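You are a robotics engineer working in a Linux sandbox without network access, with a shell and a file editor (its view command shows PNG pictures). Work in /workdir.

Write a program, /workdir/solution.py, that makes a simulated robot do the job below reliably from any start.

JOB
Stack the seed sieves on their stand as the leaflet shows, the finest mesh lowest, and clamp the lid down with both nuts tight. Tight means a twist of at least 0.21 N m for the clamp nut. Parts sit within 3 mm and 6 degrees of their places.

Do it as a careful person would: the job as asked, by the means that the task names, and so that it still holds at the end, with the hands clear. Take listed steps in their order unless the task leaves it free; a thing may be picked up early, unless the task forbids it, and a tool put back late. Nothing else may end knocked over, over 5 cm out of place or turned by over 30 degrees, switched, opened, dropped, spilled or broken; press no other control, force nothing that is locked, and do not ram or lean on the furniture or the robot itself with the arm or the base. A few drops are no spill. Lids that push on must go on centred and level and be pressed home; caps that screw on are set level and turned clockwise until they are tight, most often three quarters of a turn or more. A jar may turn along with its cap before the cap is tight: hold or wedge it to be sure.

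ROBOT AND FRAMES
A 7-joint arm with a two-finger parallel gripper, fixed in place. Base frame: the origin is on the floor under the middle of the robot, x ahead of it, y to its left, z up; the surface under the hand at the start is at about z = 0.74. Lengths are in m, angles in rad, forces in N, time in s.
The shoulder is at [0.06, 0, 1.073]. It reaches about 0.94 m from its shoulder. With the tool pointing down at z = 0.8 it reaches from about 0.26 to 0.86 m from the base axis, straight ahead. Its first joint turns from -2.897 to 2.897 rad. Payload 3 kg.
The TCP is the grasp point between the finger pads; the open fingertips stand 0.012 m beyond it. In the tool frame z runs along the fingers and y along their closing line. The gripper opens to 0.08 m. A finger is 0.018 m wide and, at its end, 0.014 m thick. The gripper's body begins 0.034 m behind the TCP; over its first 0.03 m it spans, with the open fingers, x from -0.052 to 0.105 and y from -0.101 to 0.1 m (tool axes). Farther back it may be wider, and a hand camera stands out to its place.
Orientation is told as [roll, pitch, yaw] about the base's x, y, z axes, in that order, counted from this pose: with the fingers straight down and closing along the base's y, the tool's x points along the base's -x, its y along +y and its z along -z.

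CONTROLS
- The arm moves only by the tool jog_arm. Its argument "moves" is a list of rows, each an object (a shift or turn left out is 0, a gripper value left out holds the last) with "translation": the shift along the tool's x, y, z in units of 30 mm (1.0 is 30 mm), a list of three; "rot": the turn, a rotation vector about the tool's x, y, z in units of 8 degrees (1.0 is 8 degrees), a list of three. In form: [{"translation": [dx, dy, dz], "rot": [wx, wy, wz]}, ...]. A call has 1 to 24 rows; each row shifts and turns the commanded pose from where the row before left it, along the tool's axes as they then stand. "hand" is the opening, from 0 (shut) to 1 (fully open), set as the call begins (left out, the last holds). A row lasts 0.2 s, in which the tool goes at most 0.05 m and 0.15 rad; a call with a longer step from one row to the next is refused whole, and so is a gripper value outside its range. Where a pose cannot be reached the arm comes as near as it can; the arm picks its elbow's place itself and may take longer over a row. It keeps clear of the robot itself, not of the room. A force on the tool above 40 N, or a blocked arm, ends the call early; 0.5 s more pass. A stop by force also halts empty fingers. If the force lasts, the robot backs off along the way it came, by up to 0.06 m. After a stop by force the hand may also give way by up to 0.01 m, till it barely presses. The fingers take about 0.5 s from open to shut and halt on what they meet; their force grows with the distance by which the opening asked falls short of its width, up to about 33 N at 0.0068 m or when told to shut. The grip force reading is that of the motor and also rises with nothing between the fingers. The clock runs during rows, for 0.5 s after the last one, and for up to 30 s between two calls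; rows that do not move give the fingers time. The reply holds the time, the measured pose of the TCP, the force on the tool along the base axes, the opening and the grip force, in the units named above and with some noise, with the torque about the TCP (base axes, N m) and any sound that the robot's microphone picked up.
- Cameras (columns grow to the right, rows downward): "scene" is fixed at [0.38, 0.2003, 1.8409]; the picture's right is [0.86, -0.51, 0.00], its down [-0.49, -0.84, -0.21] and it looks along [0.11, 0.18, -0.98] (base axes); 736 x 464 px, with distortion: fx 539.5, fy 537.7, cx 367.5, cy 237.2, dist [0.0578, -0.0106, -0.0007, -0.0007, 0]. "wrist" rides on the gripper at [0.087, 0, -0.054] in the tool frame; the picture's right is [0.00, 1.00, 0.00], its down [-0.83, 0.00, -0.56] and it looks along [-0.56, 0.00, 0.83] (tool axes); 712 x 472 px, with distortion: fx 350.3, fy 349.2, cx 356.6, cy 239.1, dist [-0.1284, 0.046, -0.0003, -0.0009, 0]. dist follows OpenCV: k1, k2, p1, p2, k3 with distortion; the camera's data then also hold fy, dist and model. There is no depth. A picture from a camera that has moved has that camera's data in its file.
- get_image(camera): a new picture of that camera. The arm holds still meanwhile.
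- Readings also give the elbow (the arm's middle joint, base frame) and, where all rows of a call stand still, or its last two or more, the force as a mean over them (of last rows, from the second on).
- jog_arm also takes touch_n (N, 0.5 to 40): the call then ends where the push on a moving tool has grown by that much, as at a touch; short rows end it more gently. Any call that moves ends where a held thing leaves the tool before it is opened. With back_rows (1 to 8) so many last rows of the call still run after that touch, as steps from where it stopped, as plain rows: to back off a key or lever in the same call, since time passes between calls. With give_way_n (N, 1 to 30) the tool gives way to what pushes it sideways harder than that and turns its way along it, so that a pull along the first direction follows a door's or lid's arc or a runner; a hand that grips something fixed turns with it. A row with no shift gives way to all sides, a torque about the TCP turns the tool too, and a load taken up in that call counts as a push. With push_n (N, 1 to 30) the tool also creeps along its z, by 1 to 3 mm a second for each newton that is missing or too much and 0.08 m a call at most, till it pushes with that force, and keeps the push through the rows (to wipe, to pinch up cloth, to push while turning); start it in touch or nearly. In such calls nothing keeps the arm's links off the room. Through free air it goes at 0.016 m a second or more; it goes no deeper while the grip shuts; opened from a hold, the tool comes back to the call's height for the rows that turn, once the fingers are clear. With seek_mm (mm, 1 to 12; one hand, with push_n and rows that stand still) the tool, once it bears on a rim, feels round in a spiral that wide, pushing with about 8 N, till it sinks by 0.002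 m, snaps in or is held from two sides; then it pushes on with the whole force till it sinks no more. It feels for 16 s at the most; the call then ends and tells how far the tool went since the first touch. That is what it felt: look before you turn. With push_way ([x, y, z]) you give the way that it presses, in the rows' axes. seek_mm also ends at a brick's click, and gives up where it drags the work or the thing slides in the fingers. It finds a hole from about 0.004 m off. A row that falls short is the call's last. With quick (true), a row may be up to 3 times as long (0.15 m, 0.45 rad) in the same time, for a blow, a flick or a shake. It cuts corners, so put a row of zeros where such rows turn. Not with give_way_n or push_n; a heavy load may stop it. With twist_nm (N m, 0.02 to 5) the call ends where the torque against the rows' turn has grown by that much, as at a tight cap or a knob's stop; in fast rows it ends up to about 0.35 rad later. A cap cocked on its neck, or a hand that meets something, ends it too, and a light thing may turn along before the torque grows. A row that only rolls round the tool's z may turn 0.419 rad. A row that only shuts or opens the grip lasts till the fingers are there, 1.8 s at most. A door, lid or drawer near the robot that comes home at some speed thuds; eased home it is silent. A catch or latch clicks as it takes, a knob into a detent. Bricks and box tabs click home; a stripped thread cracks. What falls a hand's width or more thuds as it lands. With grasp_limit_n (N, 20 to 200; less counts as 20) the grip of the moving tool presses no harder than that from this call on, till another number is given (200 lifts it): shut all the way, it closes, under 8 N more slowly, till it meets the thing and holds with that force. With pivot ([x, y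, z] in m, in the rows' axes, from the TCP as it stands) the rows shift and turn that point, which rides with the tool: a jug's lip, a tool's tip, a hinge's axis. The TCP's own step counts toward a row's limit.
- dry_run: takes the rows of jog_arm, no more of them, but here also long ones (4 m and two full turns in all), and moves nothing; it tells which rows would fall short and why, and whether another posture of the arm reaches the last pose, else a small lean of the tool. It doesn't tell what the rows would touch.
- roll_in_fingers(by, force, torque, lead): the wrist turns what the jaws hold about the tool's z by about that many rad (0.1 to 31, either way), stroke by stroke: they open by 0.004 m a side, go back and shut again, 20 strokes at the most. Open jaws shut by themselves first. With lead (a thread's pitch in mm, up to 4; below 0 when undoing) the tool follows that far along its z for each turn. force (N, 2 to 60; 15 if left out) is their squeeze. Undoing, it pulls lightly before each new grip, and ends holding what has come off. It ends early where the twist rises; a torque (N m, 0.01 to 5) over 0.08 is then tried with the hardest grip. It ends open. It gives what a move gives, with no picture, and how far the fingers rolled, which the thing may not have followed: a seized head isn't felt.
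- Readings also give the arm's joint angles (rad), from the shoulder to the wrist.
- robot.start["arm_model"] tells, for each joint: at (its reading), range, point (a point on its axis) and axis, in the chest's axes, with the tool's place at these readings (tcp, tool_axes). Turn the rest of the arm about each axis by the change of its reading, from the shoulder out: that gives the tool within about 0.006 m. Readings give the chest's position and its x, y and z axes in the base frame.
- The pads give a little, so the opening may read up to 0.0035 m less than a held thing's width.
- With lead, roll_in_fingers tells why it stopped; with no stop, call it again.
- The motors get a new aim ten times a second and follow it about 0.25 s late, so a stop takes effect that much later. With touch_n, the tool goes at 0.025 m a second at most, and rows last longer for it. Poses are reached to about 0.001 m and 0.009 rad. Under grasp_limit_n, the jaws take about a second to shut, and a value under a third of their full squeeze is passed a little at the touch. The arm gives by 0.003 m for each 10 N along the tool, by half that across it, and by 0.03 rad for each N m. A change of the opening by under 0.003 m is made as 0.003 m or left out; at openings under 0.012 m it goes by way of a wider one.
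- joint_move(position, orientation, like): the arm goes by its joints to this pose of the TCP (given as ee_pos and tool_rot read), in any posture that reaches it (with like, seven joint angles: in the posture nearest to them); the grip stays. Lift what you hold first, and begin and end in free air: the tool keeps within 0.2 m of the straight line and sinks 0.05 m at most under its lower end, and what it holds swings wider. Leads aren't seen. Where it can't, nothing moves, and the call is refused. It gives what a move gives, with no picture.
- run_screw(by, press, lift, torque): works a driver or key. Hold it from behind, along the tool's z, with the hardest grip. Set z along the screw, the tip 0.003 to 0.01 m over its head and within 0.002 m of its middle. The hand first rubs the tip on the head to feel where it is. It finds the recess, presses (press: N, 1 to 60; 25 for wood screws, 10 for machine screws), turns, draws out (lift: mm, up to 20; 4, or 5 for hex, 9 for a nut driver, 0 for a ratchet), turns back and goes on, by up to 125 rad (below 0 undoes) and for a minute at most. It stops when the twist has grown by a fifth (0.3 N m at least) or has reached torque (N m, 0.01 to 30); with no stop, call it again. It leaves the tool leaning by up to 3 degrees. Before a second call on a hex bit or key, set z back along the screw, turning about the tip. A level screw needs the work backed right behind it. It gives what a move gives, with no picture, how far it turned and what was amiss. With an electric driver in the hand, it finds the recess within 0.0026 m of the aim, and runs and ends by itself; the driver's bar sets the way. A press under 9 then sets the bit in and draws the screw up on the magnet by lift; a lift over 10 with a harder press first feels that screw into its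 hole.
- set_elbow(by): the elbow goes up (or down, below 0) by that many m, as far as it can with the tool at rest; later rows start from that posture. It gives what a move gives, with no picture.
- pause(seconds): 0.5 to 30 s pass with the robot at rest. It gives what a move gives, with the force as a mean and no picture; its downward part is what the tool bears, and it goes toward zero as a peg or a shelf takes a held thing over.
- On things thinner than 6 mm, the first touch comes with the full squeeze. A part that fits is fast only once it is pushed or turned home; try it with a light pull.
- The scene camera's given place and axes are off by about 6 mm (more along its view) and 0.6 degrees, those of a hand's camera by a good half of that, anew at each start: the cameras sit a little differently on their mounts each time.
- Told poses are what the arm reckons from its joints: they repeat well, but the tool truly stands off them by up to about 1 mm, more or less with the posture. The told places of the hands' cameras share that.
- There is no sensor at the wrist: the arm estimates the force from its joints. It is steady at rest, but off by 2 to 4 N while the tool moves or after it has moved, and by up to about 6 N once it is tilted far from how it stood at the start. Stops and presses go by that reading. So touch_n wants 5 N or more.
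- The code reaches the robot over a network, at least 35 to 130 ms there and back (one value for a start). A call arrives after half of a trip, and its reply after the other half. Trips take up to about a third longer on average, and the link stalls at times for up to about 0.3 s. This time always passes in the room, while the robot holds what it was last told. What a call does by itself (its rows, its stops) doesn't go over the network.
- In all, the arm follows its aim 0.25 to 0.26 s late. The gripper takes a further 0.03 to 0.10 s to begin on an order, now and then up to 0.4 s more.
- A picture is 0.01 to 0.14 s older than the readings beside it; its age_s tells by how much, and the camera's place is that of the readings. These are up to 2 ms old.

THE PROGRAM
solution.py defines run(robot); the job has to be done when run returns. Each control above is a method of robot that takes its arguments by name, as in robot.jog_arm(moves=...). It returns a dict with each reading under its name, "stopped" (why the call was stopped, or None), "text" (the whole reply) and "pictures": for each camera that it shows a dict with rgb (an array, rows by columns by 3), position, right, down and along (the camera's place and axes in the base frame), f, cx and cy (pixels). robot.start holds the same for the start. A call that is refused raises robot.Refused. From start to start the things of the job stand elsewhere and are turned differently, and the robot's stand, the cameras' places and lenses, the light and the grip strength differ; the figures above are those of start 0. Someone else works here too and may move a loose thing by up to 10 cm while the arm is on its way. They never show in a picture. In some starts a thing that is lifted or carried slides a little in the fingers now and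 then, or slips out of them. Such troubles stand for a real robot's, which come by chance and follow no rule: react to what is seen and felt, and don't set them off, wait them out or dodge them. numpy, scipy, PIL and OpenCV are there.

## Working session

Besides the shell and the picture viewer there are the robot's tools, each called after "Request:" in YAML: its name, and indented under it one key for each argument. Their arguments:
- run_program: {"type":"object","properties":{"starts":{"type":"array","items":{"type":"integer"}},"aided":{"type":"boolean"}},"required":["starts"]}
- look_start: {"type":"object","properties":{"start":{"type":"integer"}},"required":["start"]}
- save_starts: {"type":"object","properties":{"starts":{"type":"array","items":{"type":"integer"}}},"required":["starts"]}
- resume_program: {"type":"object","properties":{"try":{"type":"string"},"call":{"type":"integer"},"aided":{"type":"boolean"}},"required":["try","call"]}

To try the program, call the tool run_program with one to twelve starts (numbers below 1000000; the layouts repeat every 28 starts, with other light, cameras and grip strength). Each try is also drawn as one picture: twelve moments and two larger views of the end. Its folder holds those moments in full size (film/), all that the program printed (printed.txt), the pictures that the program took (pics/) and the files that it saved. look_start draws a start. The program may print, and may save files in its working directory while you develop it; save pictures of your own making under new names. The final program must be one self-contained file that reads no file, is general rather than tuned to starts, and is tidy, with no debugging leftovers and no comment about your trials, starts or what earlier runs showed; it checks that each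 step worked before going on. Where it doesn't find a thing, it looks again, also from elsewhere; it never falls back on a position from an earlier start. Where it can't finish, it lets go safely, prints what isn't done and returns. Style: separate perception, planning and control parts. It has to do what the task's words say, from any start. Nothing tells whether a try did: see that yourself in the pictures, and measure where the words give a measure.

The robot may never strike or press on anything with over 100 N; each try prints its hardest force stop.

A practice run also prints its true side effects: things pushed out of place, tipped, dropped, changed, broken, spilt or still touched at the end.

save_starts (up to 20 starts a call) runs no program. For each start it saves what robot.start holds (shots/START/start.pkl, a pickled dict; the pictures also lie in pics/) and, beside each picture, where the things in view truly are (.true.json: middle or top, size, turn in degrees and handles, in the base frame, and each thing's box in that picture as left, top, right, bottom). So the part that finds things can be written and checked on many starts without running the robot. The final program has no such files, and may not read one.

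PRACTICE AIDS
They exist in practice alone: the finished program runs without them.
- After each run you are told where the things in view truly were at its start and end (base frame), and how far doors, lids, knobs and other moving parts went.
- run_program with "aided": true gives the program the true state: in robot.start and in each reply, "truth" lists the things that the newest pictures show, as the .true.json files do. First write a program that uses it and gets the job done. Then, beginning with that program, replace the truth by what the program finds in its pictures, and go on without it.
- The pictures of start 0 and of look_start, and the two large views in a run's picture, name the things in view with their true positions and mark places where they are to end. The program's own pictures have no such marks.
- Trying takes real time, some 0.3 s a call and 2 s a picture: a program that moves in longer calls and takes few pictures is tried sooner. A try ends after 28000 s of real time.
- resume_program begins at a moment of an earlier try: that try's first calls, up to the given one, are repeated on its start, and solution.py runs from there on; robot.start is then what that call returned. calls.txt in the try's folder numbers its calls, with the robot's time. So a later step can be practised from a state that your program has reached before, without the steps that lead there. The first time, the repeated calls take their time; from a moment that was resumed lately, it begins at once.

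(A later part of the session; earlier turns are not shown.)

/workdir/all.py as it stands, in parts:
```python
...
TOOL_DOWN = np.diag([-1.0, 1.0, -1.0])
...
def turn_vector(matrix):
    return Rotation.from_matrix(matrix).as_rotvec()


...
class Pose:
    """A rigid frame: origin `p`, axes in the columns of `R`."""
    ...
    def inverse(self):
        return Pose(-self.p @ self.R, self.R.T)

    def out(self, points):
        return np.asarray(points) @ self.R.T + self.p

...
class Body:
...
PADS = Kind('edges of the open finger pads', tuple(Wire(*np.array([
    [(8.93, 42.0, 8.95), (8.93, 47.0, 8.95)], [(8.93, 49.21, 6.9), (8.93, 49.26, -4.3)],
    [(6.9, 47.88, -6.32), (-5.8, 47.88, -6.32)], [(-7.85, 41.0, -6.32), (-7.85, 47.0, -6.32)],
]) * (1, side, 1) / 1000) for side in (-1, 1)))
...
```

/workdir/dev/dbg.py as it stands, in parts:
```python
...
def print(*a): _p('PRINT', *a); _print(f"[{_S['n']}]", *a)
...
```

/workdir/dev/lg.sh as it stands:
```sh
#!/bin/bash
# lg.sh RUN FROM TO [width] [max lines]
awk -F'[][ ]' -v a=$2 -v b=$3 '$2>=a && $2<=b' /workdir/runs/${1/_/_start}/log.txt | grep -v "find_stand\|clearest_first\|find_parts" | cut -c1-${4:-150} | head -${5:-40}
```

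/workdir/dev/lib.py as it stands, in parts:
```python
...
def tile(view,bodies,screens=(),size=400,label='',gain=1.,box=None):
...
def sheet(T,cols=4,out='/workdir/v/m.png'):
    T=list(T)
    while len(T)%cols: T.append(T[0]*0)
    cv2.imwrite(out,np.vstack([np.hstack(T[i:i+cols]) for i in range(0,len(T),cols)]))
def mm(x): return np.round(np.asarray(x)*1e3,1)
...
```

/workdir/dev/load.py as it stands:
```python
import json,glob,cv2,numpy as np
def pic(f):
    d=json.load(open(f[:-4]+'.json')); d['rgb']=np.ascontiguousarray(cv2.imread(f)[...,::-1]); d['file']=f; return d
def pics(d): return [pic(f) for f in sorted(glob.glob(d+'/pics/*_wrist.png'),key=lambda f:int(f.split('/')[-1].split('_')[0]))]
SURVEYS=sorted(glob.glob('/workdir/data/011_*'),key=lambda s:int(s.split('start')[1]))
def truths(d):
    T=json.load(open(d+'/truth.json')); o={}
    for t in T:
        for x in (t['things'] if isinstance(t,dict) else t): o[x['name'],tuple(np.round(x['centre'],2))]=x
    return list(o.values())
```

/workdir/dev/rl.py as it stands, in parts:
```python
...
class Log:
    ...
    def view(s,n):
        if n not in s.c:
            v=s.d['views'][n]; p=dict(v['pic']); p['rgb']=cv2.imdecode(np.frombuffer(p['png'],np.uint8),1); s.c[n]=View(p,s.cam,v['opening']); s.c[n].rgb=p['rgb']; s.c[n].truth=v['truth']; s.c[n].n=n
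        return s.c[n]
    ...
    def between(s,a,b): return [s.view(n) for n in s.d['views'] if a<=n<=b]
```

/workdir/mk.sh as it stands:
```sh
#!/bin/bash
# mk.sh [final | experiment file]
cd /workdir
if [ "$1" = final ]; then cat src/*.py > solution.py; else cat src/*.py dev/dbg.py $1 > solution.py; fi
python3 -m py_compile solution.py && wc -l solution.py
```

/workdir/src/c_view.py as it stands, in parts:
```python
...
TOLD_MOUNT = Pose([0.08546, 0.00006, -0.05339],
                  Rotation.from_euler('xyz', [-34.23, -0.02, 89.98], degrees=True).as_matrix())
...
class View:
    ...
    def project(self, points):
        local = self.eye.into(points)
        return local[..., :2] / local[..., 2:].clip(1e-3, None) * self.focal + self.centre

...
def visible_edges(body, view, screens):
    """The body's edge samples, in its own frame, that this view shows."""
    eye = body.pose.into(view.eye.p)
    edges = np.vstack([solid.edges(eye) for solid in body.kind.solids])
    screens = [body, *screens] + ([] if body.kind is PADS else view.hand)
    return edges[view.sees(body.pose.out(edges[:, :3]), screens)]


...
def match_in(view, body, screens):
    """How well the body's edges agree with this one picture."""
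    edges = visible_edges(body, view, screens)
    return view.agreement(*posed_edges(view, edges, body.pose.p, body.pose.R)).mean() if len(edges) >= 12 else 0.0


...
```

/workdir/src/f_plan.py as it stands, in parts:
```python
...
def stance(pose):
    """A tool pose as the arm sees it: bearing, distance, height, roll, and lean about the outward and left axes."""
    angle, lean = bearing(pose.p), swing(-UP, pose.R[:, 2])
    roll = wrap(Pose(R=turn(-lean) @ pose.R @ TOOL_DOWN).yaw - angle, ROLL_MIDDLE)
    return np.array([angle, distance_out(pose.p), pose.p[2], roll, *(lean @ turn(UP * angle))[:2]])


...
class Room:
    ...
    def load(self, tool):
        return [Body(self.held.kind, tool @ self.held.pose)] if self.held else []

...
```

View /workdir/runs/032_start114/film.png

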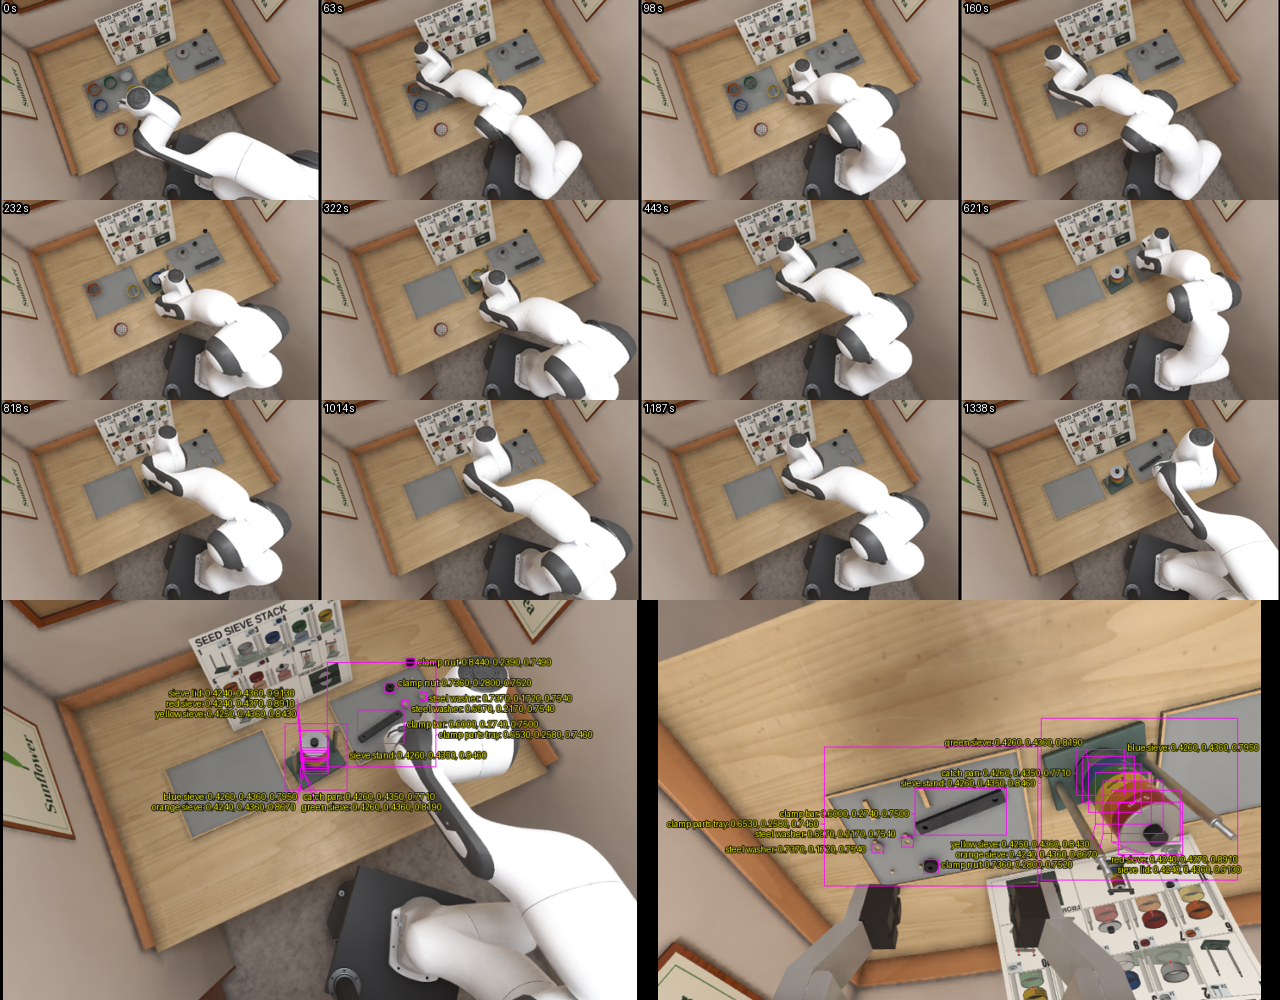

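```bash
cd /workdir && cat dev/dbg.py | head -120; ls runs/032_start114; ls runs/032_start114/pics | wc -l; ls runs/032_start114/pics | head -30 | tr '\n' ' '; head -c 1500 runs/032_start114/calls.txt; cat dev/rl.py
```

```text
# ---- development wrapper ----
import time as _time, pickle as _pk, traceback as _tb, sys as _sys
np.set_printoptions(suppress=True, linewidth=200)
_mm = lambda x: np.round(np.asarray(x) * 1e3, 1)
_N = {'stand': 'sieve stand', 'lid': 'sieve lid', 'washer': 'steel washer', 'nut': 'clamp nut', 'parts tray': 'clamp parts tray', 'leaflet': 'sieve leaflet'}
_S = dict(n=0, truth=[], t=0, fits=[], views={}, calls=[])
class _Spy:
    def __init__(s, r): s._r = r; s.start = r.start; s.Refused = r.Refused; _S['truth'] = r.start.get('truth') or []
    def __getattr__(s, name):
        f = getattr(s._r, name)
        def call(**k):
            _S['n'] += 1
            d = f(**k)
            if name == 'get_image': _S['truth'] = d.get('truth') or []
            _S['t'] = d.get('time', _S['t'])
            _S['calls'].append((_S['n'], name, {a: (len(b) if a == 'moves' else b) for a, b in k.items()}, {a: b for a, b in d.items() if a not in ('pictures', 'arm_model')}))
            extra = [l for l in d['text'].split('\n') if l.split(':')[0] not in ('time', 'ee_pos', 'tool_rot', 'ft_force', 'torque', 'width', 'grasp_force', 'joint angles', 'elbow', 'chest position', 'chest axes', 'mean force', 'stops so far', "joints allow a turn about the tool's z of")]
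            extra = ' | '.join(extra).replace("the force on the tool changed by as much as was asked; the commanded pose now lies on the row's line, as far along as the tool got", 'touch')
            if name != 'get_image' and (extra.strip() and not (k.get('touch_n') == 6 and extra.endswith(': touch')) or name not in ('jog_arm', 'joint_move') or k.get('hand') == 0): _p(name, _mm(d.get('ee_pos', 0)), 'w', _mm(d.get('width', 0)), 'F', d.get('ft_force'), extra)
            return d
        return call
_L = []
def _p(*a): _L.append(' '.join(map(str, (f"[{_S['n']} {_S['t']:.0f}s]", *a))))
_print = print
def print(*a): _p('PRINT', *a); _print(f"[{_S['n']}]", *a)
def _true(body):
    T = _S['truth']; T = T['things'] if isinstance(T, dict) else T
    T = [x for x in T if x['name'] == _N.get(body.kind.name, body.kind.name)]
    if not T: return ''
    c = body.pose.out(UP * (0.106 if body.kind.name == 'stand' else body.kind.height / 2))
    x = min(T, key=lambda x: length(c - x['centre']))
    return f"ERR {_mm(c - x['centre'])} tilt {np.degrees(body.pose.tilt):.0f}|{x['tilt']}"
_vi = View.__init__
def _view_init(s, picture, camera, opening):
    _vi(s, picture, camera, opening); s.n = _S['n']
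    _S['views'][s.n] = dict(pic={**{k: v for k, v in picture.items() if k != 'rgb'}, 'png': cv2.imencode('.png', np.asarray(picture['rgb'], np.uint8))[1].tobytes()}, opening=opening, truth=_S['truth']); _S['cam'] = camera
View.__init__ = _view_init
def _ser(b): return (b.kind.name, len(b.kind.solids), b.pose.p.tolist(), b.pose.R.tolist(), b.match)
_fit = fit
def fit(body, views, spread, screens=(), frame=None, tries=1500):
    r = _fit(body, views, spread, screens, frame, tries)
    f = _sys._getframe(1)
    while f.f_code.co_name.startswith('<'): f = f.f_back
    who = f.f_code.co_name
    if who not in ('detect', 'settle_on_pads', 'fit_fallen', 'clearest_first'):
        _S['fits'].append(dict(n=_S['n'], who=who, start=_ser(body), end=_ser(r), views=[v.n for v in views], screens=[_ser(b) for b in screens], spread=list(spread)))
        R = frame.R if frame else np.eye(3)
        if who not in ('find_stand', 'find_surroundings') or r.match > .2:
            _p(f"  f{len(_S['fits'])-1} {who} {body.kind.name} m{r.match:.2f} d{_mm((r.pose.p - body.pose.p) @ R)} r{_mm(turn_vector(r.pose.R @ body.pose.R.T) @ R).round()}", _true(r))
    return r
def _trace(cls, name, show=lambda s, r, *a: ''):
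    f = getattr(cls, name, None)
    if f is None: return
    def g(s, *a, **k):
        if cls is Job: _p(name.upper(), *[getattr(x, 'name', None) or (str(x) if isinstance(x, Step) else '') for x in a])
        try: r = f(s, *a, **k)
        except Trouble as e:
            if not getattr(e, 'told', 0): _p('TROUBLE', e); e.told = 1
            raise
        t = show(s, r, *a)
        if t: _p(' ', name, t)
        return r
    g.__name__ = name; setattr(cls, name, g)
for _n in ('survey', 'rescan', 'comb', 'fetch', 'install', 'tighten', 'park', 'inspect', 'retire', 'drag'): _trace(Job, _n)
_trace(Scene, 'find_parts', lambda s, r, *a: '; '.join(f'{b.kind.name[:4]} {b.match:.2f} {_mm(b.pose.p).round()}' for b in s.loose))
_trace(Scene, 'shows_in_place', lambda s, r, *a: str(r))
_trace(Arm, 'wrench', lambda s, r, *a: f"{r:.2f} " + ' '.join(f"{c[3]['width']*1e3:.1f}/{c[3]['torque'][2]}" for c in _S['calls'][-18:] if c[3].get('width', 1) < .03))
_mi = match_in
def match_in(*a):
    r = _mi(*a)
    if _sys._getframe(1).f_code.co_name == 'track_part': _p('    match_in', round(float(r), 2))
    return r
_ff = fit_fallen
def fit_fallen(*a):
    r = _ff(*a); _p('    fit_fallen', r.kind.name, round(r.match, 2), _mm(r.middle), _true(r)); return r
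_fe = Arm.feel
def _feel(s, goal, *a, **k):
    e = s.pose.p - s.aim.p; r = _fe(s, goal, *a, **k); _p('  feel: before', _mm(e), 'end-goal', _mm(s.pose.p - goal.p), _mm(turn_vector(s.pose.R @ goal.R.T)).round(), 'j3', s.joints[2], r); return r
Arm.feel = _feel
_cg = choose_grasp
def choose_grasp(*a, **k):
    r = _cg(*a, **k); _p('  grasp', r and (stance(r[0]).round(3), 'z', float(_mm(r[1].inverse().p[2])))); return r
_run = run
def run(robot):
    t = _time.process_time()
    try: globals().get('experiment', _run)(_Spy(robot))
    except Exception: print(_tb.format_exc()[-900:])
    _p('END cpu', round(_time.process_time() - t), 'pics', len(_S['views']))
    c = _S.pop('cam', None) or Camera(); _S['mount'] = (c.mount.p.tolist(), c.mount.R.tolist()); _S['gains'] = c.gains.tolist()
    _S['text'] = '\n'.join(_L); open('log.txt', 'w').write(_S['text'] + '\n')
    _pk.dump(_S, open('log.pkl', 'wb'))
calls.txt
film
film.png
pics
printed.txt
solution.py
434
000_scene.json 000_scene.png 000_wrist.json 000_wrist.png 001_wrist.json 001_wrist.png 005_wrist.json 005_wrist.png 009_wrist.json 009_wrist.png 013_wrist.json 013_wrist.png 016_wrist.json 016_wrist.png 019_wrist.json 019_wrist.png 024_wrist.json 024_wrist.png 027_wrist.json 027_wrist.png 037_wrist.json 037_wrist.png 045_wrist.json 045_wrist.png 050_wrist.json 050_wrist.png 056_wrist.json 056_wrist.png 063_wrist.json 063_wrist.png 1 0.1 s get_image
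2 1.1 s jog_arm
3 6.2 s jog_arm
4 6.2 s get_image
5 11.4 s jog_arm
6 12.9 s joint_move
7 13.0 s get_image
8 16.0 s jog_arm
9 16.9 s joint_move
10 16.9 s get_image
11 20.9 s jog_arm
12 21.8 s joint_move
13 21.8 s get_image
14 23.2 s jog_arm
15 23.3 s get_image
16 58.0 s jog_arm
17 59.2 s joint_move
18 61.2 s jog_arm
19 61.2 s get_image
20 63.0 s jog_arm
21 63.1 s get_image
22 66.0 s jog_arm
23 67.4 s jog_arm
24 68.3 s joint_move
25 70.5 s jog_arm
26 71.8 s jog_arm
27 73.6 s jog_arm
28 75.5 s jog_arm
29 75.6 s get_image
30 79.5 s jog_arm
31 84.9 s jog_arm
32 87.6 s jog_arm
33 91.0 s jog_arm
34 91.0 s get_image
35 93.4 s jog_arm
36 94.7 s jog_arm
37 98.2 s jog_arm
38 98.2 s get_image
39 99.8 s jog_arm
40 101.5 s jog_arm
41 103.0 s jog_arm
42 104.8 s jog_arm
43 104.8 s get_image
44 107.5 s jog_arm
45 109.5 s jog_arm
46 110.6 s joint_move
47 112.7 s jog_arm
48 114.3 s jog_arm
49 114.3 s get_image
50 115.8 s jog_arm
51 115.8 s get_image
52 118.8 s jog_arm
53 119.6 s jog_arm
54 121.7 s jog_arm
55 122.8 s jog_arm
56 124.6 s jog_arm
57 126.5 s jog_arm
58 126.6 s get_image
59 130.5 s jog_arm
60 133.7 s jog_arm
61 134.9 s joint_move
62 135.8 s jog_arm
63 135.9 s get_image
64 137.8 s jog_arm
65 139.2 s jog_arm
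66 141.8 s jog_arm
67 141.9 s get_image
68 143.5 s jog_arm
69 145.3 s jog_arm
70 146.9 s jog_arm
71 148.7 s jog_arm
72 148.7 s get_image
73 151.4 s jog_arm
74 153.7 s jog_arm
75 155.5 s joint_move
76 157.2 s jog_arm
77 158.2 s joint_move
78 159.8 s jog_arm
79 159.from lib import *
KINDS={k.name:k for k in (STAND,*SIEVES,LID,BAR,WASHER,NUT,LEAFLET,SIEVE_TRAY,PARTS_TRAY)}
class Log:
    def __init__(s,n):
        import os
        f=f'/workdir/data/{n}.pkl'
        if not os.path.exists(f): os.system(f"cp /workdir/runs/{n.replace('_','_start')}/log.pkl {f}")
        s.d=pickle.load(open(f,'rb')); s.cam=Camera(); s.cam.mount=Pose(*s.d['mount']); s.cam.gains=np.float32(s.d['gains']); s.fits=s.d['fits']; s.calls=s.d['calls']; s.c={}
    def view(s,n):
        if n not in s.c:
            v=s.d['views'][n]; p=dict(v['pic']); p['rgb']=cv2.imdecode(np.frombuffer(p['png'],np.uint8),1); s.c[n]=View(p,s.cam,v['opening']); s.c[n].rgb=p['rgb']; s.c[n].truth=v['truth']; s.c[n].n=n
        return s.c[n]
    def body(s,b):
        B=Body(KINDS.get(b[0]),Pose(b[2],b[3]),b[4])
        if b[0]=='stack':
            sc=Scene(); sc.stand=B
            for st in STEPS:
                if not sc.stack or len(sc.stack.solids)<b[1]: sc.mount(st.kind,st.x,st.z)
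            B.kind=sc.stack
        return B
    def show(s,ids,cols=3,size=480,gain=1.4):
        T=[]
        for i in ids:
            f=s.fits[i]; T.append(tile(s.view(f['views'][-1]),[s.body(f['end'])],[s.body(b) for b in f['screens']],size=size,label=f"f{i} {f['who']} {f['end'][0]} {f['end'][4]:.2f}",gain=gain))
        sheet(T,cols)
    def pics(s,ns,cols=2,k=1):
        T=[cv2.resize(s.view(n).rgb[...,::-1],None,fx=k,fy=k,interpolation=cv2.INTER_AREA) for n in ns]
        for t,n in zip(T,ns): cv2.putText(t,str(n),(3,14),0,.5,(0,255,255),1)
        sheet(T,cols)
    def truth(s,n):
        T=s.d['views'][n]['truth']; T=T['things'] if isinstance(T,dict) else T
        return [true_body(x) for x in T if x['name'] in NAMES]
    def scene(s,n):
        sc=Scene(); tr={}
        for f in s.fits:
            if f['n']>n: break
            b=s.body(f['end'])
            if b.kind is STAND and b.match>.25: sc.stand=b
            if b.kind is LEAFLET: sc.leaflet=b
            if b.kind in(SIEVE_TRAY,PARTS_TRAY): tr[b.kind]=b
            for x in f['screens']:
                if x[0]=='stack': sc.stack=s.body(x).kind
        sc.trays=list(tr.values()); return sc
    def between(s,a,b): return [s.view(n) for n in s.d['views'] if a<=n<=b]
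```

```bash
cd /workdir && ./mk.sh && cat dev/lib.py | head -70; ls runs/032_start114/pics/*.png | sed 's/.*\///;s/_wrist.png//' | sed -n 55,110p | tr '\n' ' '; cat runs/032_start114/pics/005_wrist.json
```

```text
1790 solution.py
import glob,sys,pickle,time
exec(compile(''.join(open(f).read() for f in sorted(glob.glob('/workdir/src/*.py'))),'/workdir/all.py','exec'))
open('/workdir/all.py','w').write(''.join(open(f).read() for f in sorted(glob.glob('/workdir/src/*.py'))))
from load import *
np.set_printoptions(suppress=True,linewidth=200)
def tile(view,bodies,screens=(),size=400,label='',gain=1.,box=None):
    P=[]
    for b in bodies:
        e=visible_edges(b,view,[s for s in screens if s is not b]); P.append(view.project(b.pose.out(e[:,:3])))
    A=np.vstack(P) if box is None else np.array(box,float)
    if len(A)<2: A=np.array([[0,0],[792,520.]])
    lo=A.min(0)-8;hi=A.max(0)+8;k=size/(hi-lo).max(); lo=(lo+hi)/2-size/2/k
    im=cv2.warpAffine(view.image[...,::-1],np.array([[k,0,-lo[0]*k],[0,k,-lo[1]*k]]),(size,size),flags=cv2.INTER_CUBIC)
    im=(255*(im.clip(0,255)/255)**(1/gain)).astype('u1').copy()
    for p,c in zip(P,[(0,255,0),(0,0,255),(255,255,0),(255,0,255)]*9):
        for u in (p-lo)*k:
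            if 0<=u[0]<size-1 and 0<=u[1]<size-1: im[int(u[1]):int(u[1])+2,int(u[0]):int(u[0])+2]=c
    cv2.putText(im,label,(3,12),0,.42,(0,255,255),1); return im
def sheet(T,cols=4,out='/workdir/v/m.png'):
    T=list(T)
    while len(T)%cols: T.append(T[0]*0)
    cv2.imwrite(out,np.vstack([np.hstack(T[i:i+cols]) for i in range(0,len(T),cols)]))
def mm(x): return np.round(np.asarray(x)*1e3,1)
NAMES={'sieve stand':STAND,'sieve lid':LID,'clamp bar':BAR,'steel washer':WASHER,'clamp nut':NUT,'clamp parts tray':PARTS_TRAY,'sieve tray':SIEVE_TRAY,'sieve leaflet':LEAFLET,**{k.name:k for k in SIEVES}}
def true_body(x):
    k=NAMES[x['name']]; b=Body(k,upright([*x['centre'][:2],x['foot_top_z'][0] if not x['tilt'] else x['centre'][2]-k.height/2],np.radians(x['yaw']))); b.tilt=x['tilt']; return b
def survey(d):
    cam=Camera(); cam.mount=Pose(*pickle.load(open('/workdir/dev/mounts.pkl','rb'))[d])
    return [View(p,cam,.08) for p in pics(d)],[true_body(x) for x in truths(d)]
def dims(make,p,cases,free=None,rs=(4,3,2,1.5),dof=(0,1,2)):
    """cases: list of (pose, views, screens)"""
    free=free or list(p); p=dict(p); n=len(free); k=len(dof)
    x=np.r_[[p[f] for f in free],np.zeros(k*len(cases))]
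    x0=x.copy()
    def bodies(x):
        kind=make({**p,**dict(zip(free,x))}); o=[]
        for i,c in enumerate(cases):
            d=np.zeros(6); d[list(dof)]=x[n+k*i:n+k*i+k]; o.append(Body(kind,Pose(c[0].p+d[:3],turn(d[3:])@c[0].R))); o[-1].ci=i
        return o
    EY={}
    def alle(b,v): return np.vstack([np.vstack([s.outline(s.bottom),s.outline(s.top)]+[circle(*h,z) for h in s.holes for z in s.hole_ends]) for s in b.kind.solids])
    global circle,line
    oc,ol=circle,line
    def circle(centre,radius,z):
        a=np.linspace(0,2*np.pi,60,endpoint=False);c,s=np.cos(a),np.sin(a); return np.column_stack([centre[0]+radius*c,centre[1]+radius*s,0*a+z,-s,c,0*a])
    line=lambda a,b,n: ol(a,b,16)
    for r in rs:
        F=[]
        for i,(b,c) in enumerate(zip(bodies(x),cases)):
            for v in c[1]:
                e=alle(b,v); m=v.sees(b.pose.out(e[:,:3]),[b,*v.hand,*c[2]])
                if m.sum()<12: continue
                px,nn=posed_edges(v,e[m],b.pose.p,b.pose.R); F.append((i,v,m,nn,*v.nearest_edges(px,nn,r)))
        def res(x):
            B=bodies(x); return np.concatenate([((v.project(B[i].pose.out(alle(B[i],v)[m,:3]))-px)*nn).sum(1)*w for i,v,m,nn,px,w in F]+[(x-x0)*300])
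        s=least_squares(res,x,loss='cauchy',f_scale=r/4,x_scale=1e-3,max_nfev=15); x=s.x
    circle,line=oc,ol
    print({f:float(round(v*1e3,2)) for f,v in zip(free,x)},'poses',np.round(x[n:].reshape(-1,k)*1e3,2).tolist(),'res',np.median(abs(s.fun)).round(2))
    return bodies(x)
import os
if os.path.exists('/workdir/v/m.png'): os.remove('/workdir/v/m.png')
def plot(t,panels,w=1200,h=170):
    T=[]
    for name,Y in panels:
        Y=np.array(Y,float).reshape(len(t),-1); im=np.full((h,w,3),255,'u1'); lo,hi=Y.min(),Y.max()+1e-9
        y=lambda v:(h-6-(v-lo)/(hi-lo)*(h-12)); x=(t-t[0])/(t[-1]-t[0])*(w-1)
        if lo<0<hi: cv2.line(im,(0,int(y(0))),(w,int(y(0))),(190,)*3)
        for c,col in zip(Y.T,[(0,0,220),(0,150,0),(220,0,0)]): cv2.polylines(im,[np.int32(np.c_[x,y(c)])],False,col)
        cv2.putText(im,f'{name} {lo:.3f}..{hi:.3f}',(3,12),0,.45,(0,0,0)); im[-1]=0; T.append(im)
    sheet(T,1)
281 283 287 290 293 296 299 302 305 311 317 319 326 331 333 336 339 342 345 348 352 355 358 361 364 367 370 373 382 384 388 391 393 396 399 402 405 408 412 415 418 421 424 427 430 433 449 452 455 461 463 470 476 479 482 485 {"position": [0.0453, 0.3358, 1.1106], "right": [-0.9989, -0.047, -0.0036], "down": [-0.0411, 0.8272, 0.5604], "along": [-0.0233, 0.5599, -0.8282], "f": 350.3, "cx": 356.6, "cy": 239.1, "fy": 349.2, "dist": [-0.1284, 0.046, -0.0003, -0.0009, 0], "model": "radial", "age_s": 0.032}
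```

Request:
run_program:
  starts: [114]
  aided: true

```text
start 114: the program ran to its end; ended at 1141 s after 672 calls; force stops 0; side effects: none; picture: runs/033_start114/film.png
truly, at the start (base frame, m): sieve stand middle [0.427, 0.435, 0.846], turned -41.0 degrees; catch pan middle [0.397, 0.628, 0.76], turned -49.0 degrees; blue sieve middle [0.176, 0.712, 0.76], turned -49.0 degrees; green sieve middle [0.328, 0.706, 0.76], turned -49.0 degrees; yellow sieve middle [0.315, 0.555, 0.76], turned -49.0 degrees; orange sieve middle [0.258, 0.785, 0.76], turned -49.0 degrees; red sieve middle [0.078, 0.551, 0.755], turned -159.0 degrees; sieve lid middle [0.654, 0.339, 0.758], turned -48.0 degrees; clamp bar middle [0.63, 0.171, 0.758], turned -48.0 degrees; steel washer middle [0.697, 0.217, 0.754], turned -48.0 degrees; steel washer middle [0.737, 0.172, 0.754], turned -48.0 degrees; clamp nut middle [0.844, 0.239, 0.749], turned 14.0 degrees; clamp nut middle [0.736, 0.28, 0.752], turned 170.0 degrees; sieve tray middle [0.287, 0.67, 0.744], turned -49.0 degrees
truly, at the end (base frame, m): sieve stand middle [0.426, 0.436, 0.846], turned -43.0 degrees; catch pan middle [0.426, 0.437, 0.771], turned 67.0 degrees; blue sieve middle [0.425, 0.437, 0.795], turned -90.0 degrees; green sieve middle [0.426, 0.438, 0.819], turned -81.0 degrees; yellow sieve middle [0.426, 0.438, 0.843], turned -25.0 degrees; orange sieve middle [0.426, 0.439, 0.867], turned -86.0 degrees; red sieve middle [0.427, 0.439, 0.891], turned 152.0 degrees; sieve lid middle [0.427, 0.439, 0.913], turned 39.0 degrees; clamp bar middle [0.427, 0.436, 0.932], turned -43.0 degrees; steel washer middle [0.649, 0.231, 0.746], turned -37.0 degrees; steel washer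 middle [0.631, 0.265, 0.746], turned -58.0 degrees; clamp nut middle [0.844, 0.239, 0.749], turned 15.0 degrees; clamp nut middle [0.734, 0.279, 0.752], turned 158.0 degrees; clamp parts tray middle [0.653, 0.259, 0.746], turned -48.0 degrees
[312] Attempt 1 to place the clamp bar: the clamp bar does not go home.
[349] Attempt 1 to place the left washer: the washer lay where the fingers cannot get round it.
[423] Attempt 2 to place the left washer: the left washer does not go home.
[450] Attempt 3 to place the left washer: the washer does not lie where it was seen.
[532] Attempt 4 to place the left washer: the left washer does not go home.
[566] Attempt 5 to place the left washer: the washer does not lie where it was seen.
[600] Attempt 6 to place the left washer: the washer does not lie where it was seen.
[636] Attempt 7 to place the left washer: the washer does not lie where it was seen.
[668] Attempt 8 to place the left washer: the washer does not lie where it was seen.
[668] Stopping, as all attempts to place the left washer have failed.  Not done: place the left washer, place the right washer, place the left nut, tighten the left nut, place the right nut, tighten the right nut, tighten the left nut.
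```

```bash
cd /workdir/dev && ./lg.sh 033_114 0 62 190 50; python3 - <<'EOF'
from rl import *
import glob
for f in sorted(glob.glob('/workdir/runs/030_*/log.pkl'))+['/workdir/runs/033_start114/log.pkl']:
    d=pickle.load(open(f,'rb')); m=Pose(*d['mount'])
    print(f.split('/')[-2], mm(m.p-TOLD_MOUNT.p), mm(turn_vector(m.R@TOLD_MOUNT.R.T)), np.round(d['gains'],2))
EOF
```

```text
[0 0s] SURVEY 
[15 23s]   f10 find_surroundings leaflet m0.48 d[1.7 0.9 0. ] r[  0.   0. -61.] ERR [ 6.7 -7.9 -0.5] tilt 0|0
[15 23s]   f11 find_surroundings sieve tray m0.49 d[2.2 3.2 0. ] r[ 0.  0. 43.] ERR [-1.5 -2.2  0.5] tilt 0|0
[15 23s]   f12 find_surroundings parts tray m0.34 d[-5.4  0.5  0. ] r[0. 0. 5.] ERR [-1.9  2.   0.5] tilt 0|0
[15 23s] FETCH catch pan
[15 23s]   grasp (array([ 1.109,  0.738,  0.769, -0.904, -0.046,  0.052]), 'z', 24.0)
[19 58s]   f13 track_part catch pan m0.59 d[ 2.6  2.7 -0.6] r[-10.   7.   0.] ERR [ 1.9 -0.1 -4.1] tilt 0|0
[19 58s]     match_in 0.59
[19 58s]   grasp (array([ 1.114,  0.738,  0.769, -0.736,  0.006,  0.   ]), 'z', 24.0)
[21 59s]   f14 track_part catch pan m0.56 d[0.1 0.4 0.8] r[-0.  4.  0.] ERR [ 2.1  0.4 -3.3] tilt 1|0
[21 59s]     match_in 0.57
[21 59s]   grasp (array([ 1.114,  0.738,  0.769, -0.736,  0.009,  0.002]), 'z', 24.0)
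[25 66s]   feel: before [ 0.2 -0.1  0. ] end-goal [-0.2 -0.4 -1. ] [ 3. -2. -3.] j3 0.059 False
[26 68s] jog_arm [385.8 662.3 769.8] w 4.0 F [-0.3, -0.2, 2.1] 
[28 70s]   f15 in_hand catch pan m0.35 d[ 0.   0.  -0.3] r[0. 0. 0.] ERR [ 2.4  0.7 -3.3] tilt 0|0
[28 70s]   f16 in_hand catch pan m0.56 d[-0.4  0.3 -0.3] r[-1.  5. -0.] ERR [ 2.7  1.1 -3. ] tilt 1|0
[28 70s] INSTALL the catch pan
[34 87s]   f17 in_hand catch pan m0.62 d[ 0.   0.  -0.2] r[0. 0. 0.] ERR [-1.8  1.3 -3.1] tilt 0|0
[34 87s]   f18 in_hand catch pan m0.64 d[0.2 0.  0. ] r[-3.  5. -0.] ERR [-1.7  1.2 -3.1] tilt 0|0
[34 87s]   f19 refit_stand stand m0.53 d[-1.4  1.   0.1] r[ 2.  1. -6.] ERR [-2.1  1.2 -3.2] tilt 0|0
[38 94s]   f20 in_hand catch pan m0.66 d[ 0.  0. -0.] r[0. 0. 0.] ERR [-0.8  1.3 -2.3] tilt 0|1
[38 94s]   f21 in_hand catch pan m0.66 d[ 0.1  0.1 -0.1] r[-2.  0. -0.] ERR [-0.8  1.2 -2.2] tilt 0|1
[38 94s]   f22 refit_stand stand m0.47 d[ 0.7 -0.5  0.4] r[ 1. -2.  6.] ERR [-1.7  0.8 -2.8] tilt 0|0
[40 97s]   feel: before [-0.5  0.9 -0.4] end-goal [-0.2  1.3 11.8] [-1. -4. -1.] j3 0.024 True
[41 97s]   f23 in_hand catch pan m0.61 d[ 0.  0. -0.] r[0. 0. 0.] ERR [-1.2  1.3 -2.7] tilt 0|1
[41 97s]   f24 in_hand catch pan m0.66 d[-0.3 -0.1 -0.1] r[ 4. -9. -0.] ERR [-1.3  1.5 -2.5] tilt 0|1
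[43 100s]   feel: before [0.5 0.2 0.1] end-goal [0.4 0.3 7. ] [-2. -3.  1.] j3 0.017 True
[46 103s]   f25 shows_in_place catch pan m0.59 d[ 0.1  0.3 -0.5] r[13.  0.  0.] ERR [-1.5  0.9 -3.4] tilt 1|0
[46 103s]   shows_in_place True
[46 103s] FETCH blue sieve
[46 103s]   grasp (array([ 1.4  ,  0.684,  0.768,  1.756,  0.04 , -0.014]), 'z', 24.0)
[52 112s]   f26 track_part blue sieve m0.64 d[-0.2  0.6  0.7] r[-16. -48.  -0.] ERR [-1.7 -0.3 -2.8] tilt 1|0
[52 112s]     match_in 0.64
[52 112s]   grasp (array([ 1.402,  0.685,  0.769,  1.754, -0.011, -0.007]), 'z', 24.0)
[54 114s]   f27 track_part blue sieve m0.62 d[-0.4 -0.1  0. ] r[-5.  5. -0.] ERR [-2.  -0.4 -2.7] tilt 0|0
[54 114s]     match_in 0.61
[54 114s]   grasp (array([ 1.403,  0.685,  0.769,  1.754, -0.006, -0.001]), 'z', 24.0)
[58 121s]   feel: before [-0.   0.1 -0.3] end-goal [-0.4 -0.   0.6] [4. 2. 0.] j3 0.024 False
[59 123s] jog_arm [174.7 675.5 769.5] w 4.2 F [-1.4, -1.6, 1.0] 
[61 125s]   f28 in_hand blue sieve m0.43 d[ 0.   0.  -0.6] r[0. 0. 0.] ERR [-1.6  0.  -2.8] tilt 0|0
[61 125s]   f29 in_hand blue sieve m0.67 d[-0.4  0.3 -0.3] r[-7.  8. -0.] ERR [-2.1 -0.1 -2.6] tilt 1|0
[61 125s] INSTALL the blue sieve
030_start76 [-2.2 -0.9  0. ] [  2.2  -3.8 -11. ] [1.15 1.21 1.28]
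030_start77 [ 3.4 -1.1 -1.7] [-3.   4.2 -3.8] [1.11 1.14 1.19]
030_start78 [ 4.9 -1.2 -1.9] [5.8 4.7 0.4] [0.97 0.97 1.05]
030_start79 [-3.8  0.2  4.9] [-7.   0.1  2. ] [1.08 1.12 1.15]
030_start80 [ 7.6 -2.3 -2.1] [-1.   5.5 -4.1] [1.   1.05 1.1 ]
030_start81 [ 6.9 -4.  -3.5] [-5.4 -1.2  4.9] [1.14 1.12 1.16]
030_start82 [ 2.6  0.  -5.3] [ 1.3  4.4 -1. ] [0.99 1.03 1.07]
030_start83 [ 3.7  2.3 -3.3] [3.4 2.8 2.3] [1.16 1.15 1.2 ]
030_start85 [-1.   0.9 -3.1] [-5.   1.2 -2.1] [1.15 1.24 1.33]
030_start86 [ 3.4  0.4 -2.6] [0.5 2.9 2.2] [0.75 0.76 0.78]
030_start88 [-0.7 -1.8  2.5] [2.5 2.5 0. ] [1.19 1.17 1.23]
030_start97 [-0.4  1.1  4.9] [-4.3  2.3  1.6] [1.03 1.03 1.07]
033_start114 [ 5.   1.8 -8. ] [-9.4  9.1  6.3] [0.85 0.89 0.91]
```

```bash
cd /workdir/dev && cat > t30.py <<'EOF'
from rl import *
T=[]
for name in ('033_114','030_81','030_86'):
    L=Log(name); V=L.between(0,15)[-5:]
    still=copy(V[0]); still.image=np.mean([v.image for v in V],0)
    for c in ('smooth','edge_field'): vars(still).pop(c,None)
    b=Body(PADS,still.tool); print(name,[v.n for v in V],match_in(still,b,[]), [c[3]['width'] for c in L.calls[:15] if 'width' in c[3]])
    px=still.project(b.pose.out(visible_edges(b,still,[])[:,:3]))
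    for side in (px[px[:,0]<396],px[px[:,0]>=396]):
        T.append(tile(still,[b],size=420,gain=2,box=[side.min(0)-12,side.max(0)+12],label=name))
sheet([T[i] for i in (0,2,4,1,3,5)],3)
EOF
python3 t30.py
```

```text
033_114 [4, 7, 10, 13, 15] 0.8661632887889329 [0.08, 0.08, 0.08, 0.08, 0.08, 0.08, 0.08, 0.08, 0.08]
030_81 [1, 5, 7, 10, 12] 0.8530409412106639 [0.08, 0.08, 0.08, 0.08, 0.08, 0.08, 0.08, 0.08, 0.08, 0.08]
030_86 [4, 6, 9, 11, 15] 0.8575131596210532 [0.0801, 0.0801, 0.0801, 0.0801, 0.0801, 0.0801, 0.0801, 0.0801, 0.06]
```

View /workdir/v/m.png

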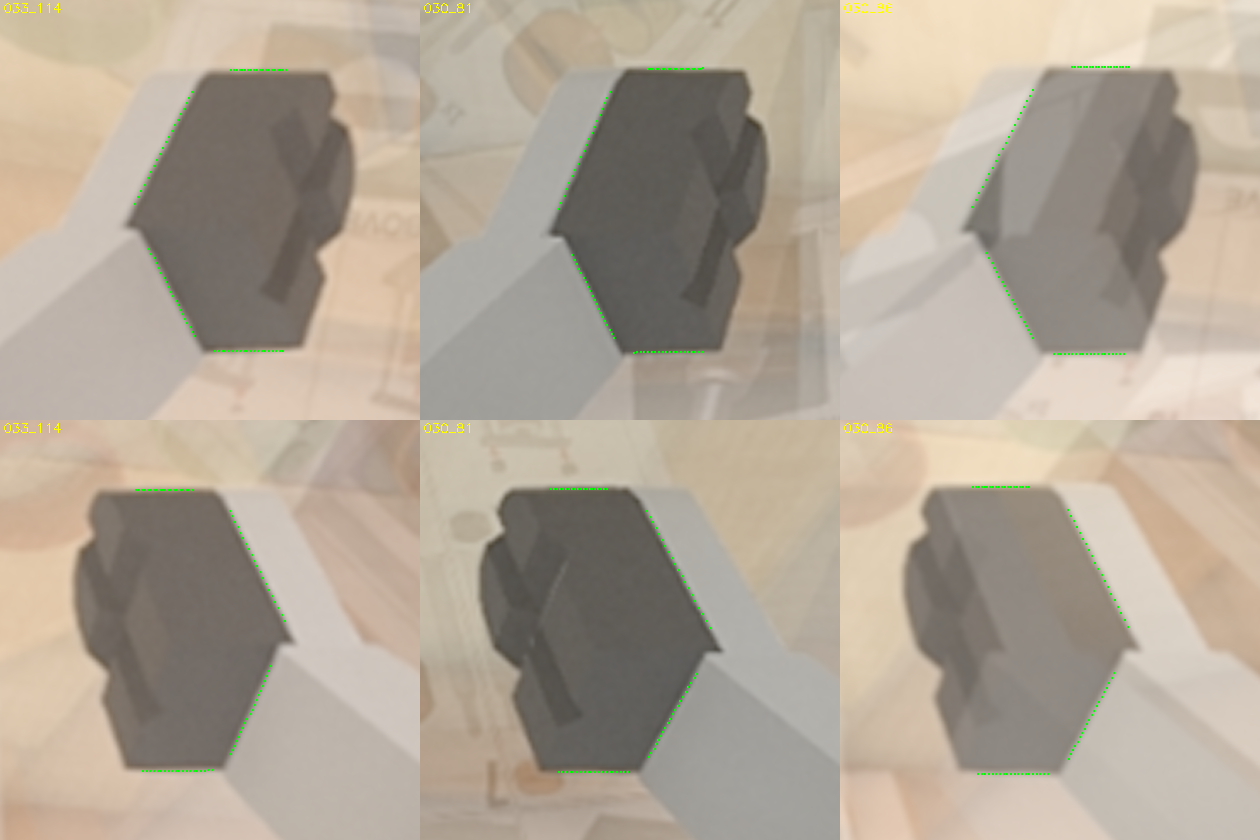

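```bash
cd /workdir/dev && cat > t31.py <<'EOF'
from rl import *
for name in ('033_114','030_81','030_86'):
    L=Log(name); print(name)
    for n,c,k,d in L.calls[:35]:
        if c=='get_image':
            v=L.view(n); p=L.d['views'][n]['pic']
            if 'ee_pos' in d: last=d
            P=Pose(last['ee_pos'],Rotation.from_euler('xyz',last['tool_rot']).as_matrix()@TOOL_DOWN)
            o=P.inverse()@v.tool; print(' ',n,mm(o.p),mm(turn_vector(o.R)),p['f'],p['cx'],p['cy'],p['age_s'],stance(v.tool).round(2))
        else: last=d
EOF
python3 t31.py;  ./lg.sh 033_114 62 700 150 2000 | grep -E "refit_stand|track_part" | awk 'NR%3==0' | head -40
```

```text
033_114
[85 159s]   f39 track_part green sieve m0.58 d[-0.8  1.  -1.7] r[-5. 40. -0.] ERR [-1.3 -0.1 -5.6] tilt 3|0
[104 188s]   f48 refit_stand stand m0.47 d[ 0.3  0.2 -0.3] r[ 2. -2. -1.] ERR [-1.8  0.6 -2.6] tilt 0|0
[134 228s]   f58 refit_stand stand m0.50 d[-0.3  0.  -0.2] r[ 0. -0.  1.] ERR [-2.   0.7 -2.8] tilt 0|0
[154 255s]   f66 track_part orange sieve m0.61 d[-0.1 -0.2 -0.4] r[-7. -2.  0.] ERR [-1.3 -0.2 -3.2] tilt 1|0
[185 299s]   f76 track_part red sieve m0.53 d[-1.4  1.1  0.2] r[ -6. -27.   0.] ERR [-1.3  0.  -3.4] tilt 1|0
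[204 325s]   f85 refit_stand stand m0.51 d[ 0.3 -0.5  0.2] r[-2. -2.  1.] ERR [-1.7  1.1 -3.2] tilt 0|0
[230 368s]   f93 refit_stand stand m0.47 d[ 1.1 -1.2 -0.1] r[-5. -0. -1.] ERR [-0.7  0.4 -3.3] tilt 0|0
[260 401s]   f109 track_part clamp bar m0.55 d[0.  0.  0.5] r[0. 0. 0.] ERR [-0.9  1.3 -2.8] tilt 0|0
[367 602s]   f157 track_part washer m0.78 d[-0.1  0.5  1.5] r[0. 0. 0.] ERR [ 1.   1.3 -4.4] tilt 0|0
[384 628s]   f166 refit_stand stand m0.51 d[-0.6 -0.  -0.3] r[-0.  3. -0.] ERR [ 0.8  1.  -3.6] tilt 0|0
[475 781s]   f204 track_part washer m0.79 d[-3.3 -2.   2.1] r[0. 0. 0.] ERR [-2.  -1.5 -4. ] tilt 0|0
[493 816s]   f213 refit_stand stand m0.50 d[-0.7  0.  -0.7] r[-1.  3. -0.] ERR [ 0.9  1.  -3.6] tilt 0|0
[585 969s]   f251 refit_stand stand m0.46 d[0.1 0.  0. ] r[1. 1. 1.] ERR [-0.1  1.2 -3.5] tilt 0|0
[628 1054s]   f260 track_part washer m0.00 d[ 1.4  1.5 -1.2] r[0. 0. 0.] ERR [ 0.2  1.6 -2.9] tilt 0|0Traceback (most recent call last):
  File "/workdir/dev/t31.py", line 8, in <module>
    P=Pose(last['ee_pos'],Rotation.from_euler('xyz',last['tool_rot']).as_matrix()@TOOL_DOWN)
           ^^^^
NameError: name 'last' is not defined. Did you mean: 'list'?
```

```bash
cd /workdir/dev && sed -i 's/L.calls\[:35\]/L.calls[1:22]/' t31.py && python3 t31.py
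```

```text
033_114
  4 [-1.9 -0.1  2.9] [-1.9 -0.1  0.7] 350.3 356.6 239.1 0.055 [ 1.61  0.42  1.06  0.   -0.   -0.  ]
  7 [-1.8 -0.3  2.9] [ 0.2  2.3 -1.8] 350.3 356.6 239.1 0.053 [ 0.68  0.64  1.06 -1.2  -0.   -0.  ]
  10 [-1.7  0.3  3. ] [-2.1  1.6  0.4] 350.3 356.6 239.1 0.047 [ 0.89  0.44  1.06 -0.    0.   -0.  ]
  13 [-1.8  0.1  2.5] [ 0.3 -0.5 -0.2] 350.3 356.6 239.1 0.038 [ 1.09  0.64  1.06  1.5  -0.   -0.  ]
  15 [-1.9 -0.1  2.5] [-1.4  1.   0.3] 350.3 356.6 239.1 0.031 [ 0.89  0.57  1.06  1.5   0.   -0.  ]
  19 [-1.7  0.1  2.7] [-0.9  1.1 -1.4] 350.3 356.6 239.1 0.029 [ 1.11  0.74  0.91 -0.9  -0.05  0.05]
  21 [-1.8  0.4  3. ] [-1.8  1.1 -0.3] 350.3 356.6 239.1 0.04 [ 1.11  0.74  0.82 -0.73  0.01 -0.  ]
030_81
  5 [ 0.  0. -0.] [-2.9  1.5  0.8] 350.3 356.6 239.1 0.032 [-0.02  0.64  1.06 -1.2   0.    0.  ]
  7 [-0.   0.1  0.1] [ 0.4 -0.8  0.8] 350.3 356.6 239.1 0.039 [ 0.18  0.44  1.06 -0.    0.   -0.  ]
  10 [-0.1  0.1  0. ] [ 0.2 -0.8  1. ] 350.3 356.6 239.1 0.04 [0.38 0.64 1.06 1.5  0.   0.  ]
  12 [-0.3 -0.1 -0.4] [1.6 1.8 1.1] 350.3 356.6 239.1 0.053 [ 0.18  0.56  1.06  1.5   0.   -0.  ]
  17 [0.2 0.1 0.1] [1.9 0.4 1.5] 350.3 356.6 239.1 0.04 [ 0.46  0.59  0.91  1.76  0.02 -0.01]
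  19 [-0.1  0.2  0. ] [1.9 0.9 1.4] 350.3 356.6 239.1 0.024 [ 0.46  0.59  0.82  1.75 -0.   -0.  ]
030_86
  4 [ 0.  -0.4  0.2] [-1.9 -0.7 -0.8] 350.3 356.6 239.1 0.024 [ 0.66  0.64  1.06 -1.2   0.    0.  ]
  6 [ 0.1 -0.2 -0.6] [ 1.3 -1.   1.3] 350.3 356.6 239.1 0.018 [ 0.86  0.44  1.06  0.    0.   -0.  ]
  9 [0.2 0.1 0.3] [0.  1.6 0.6] 350.3 356.6 239.1 0.043 [1.06 0.64 1.06 1.5  0.   0.  ]
  11 [ 0.2 -0.3  0.1] [-2.9  1.   0.9] 350.3 356.6 239.1 0.022 [0.86 0.57 1.06 1.5  0.   0.  ]
  15 [-0.1  0.2 -0.1] [-0.8 -1.4  0.2] 350.3 356.6 239.1 0.037 [ 1.11  0.74  0.91 -0.9  -0.04  0.05]
  17 [ 0.  -0.  -0.2] [ 0.7 -2.   0.2] 350.3 356.6 239.1 0.035 [ 1.11  0.74  0.82 -0.91 -0.05  0.05]
```

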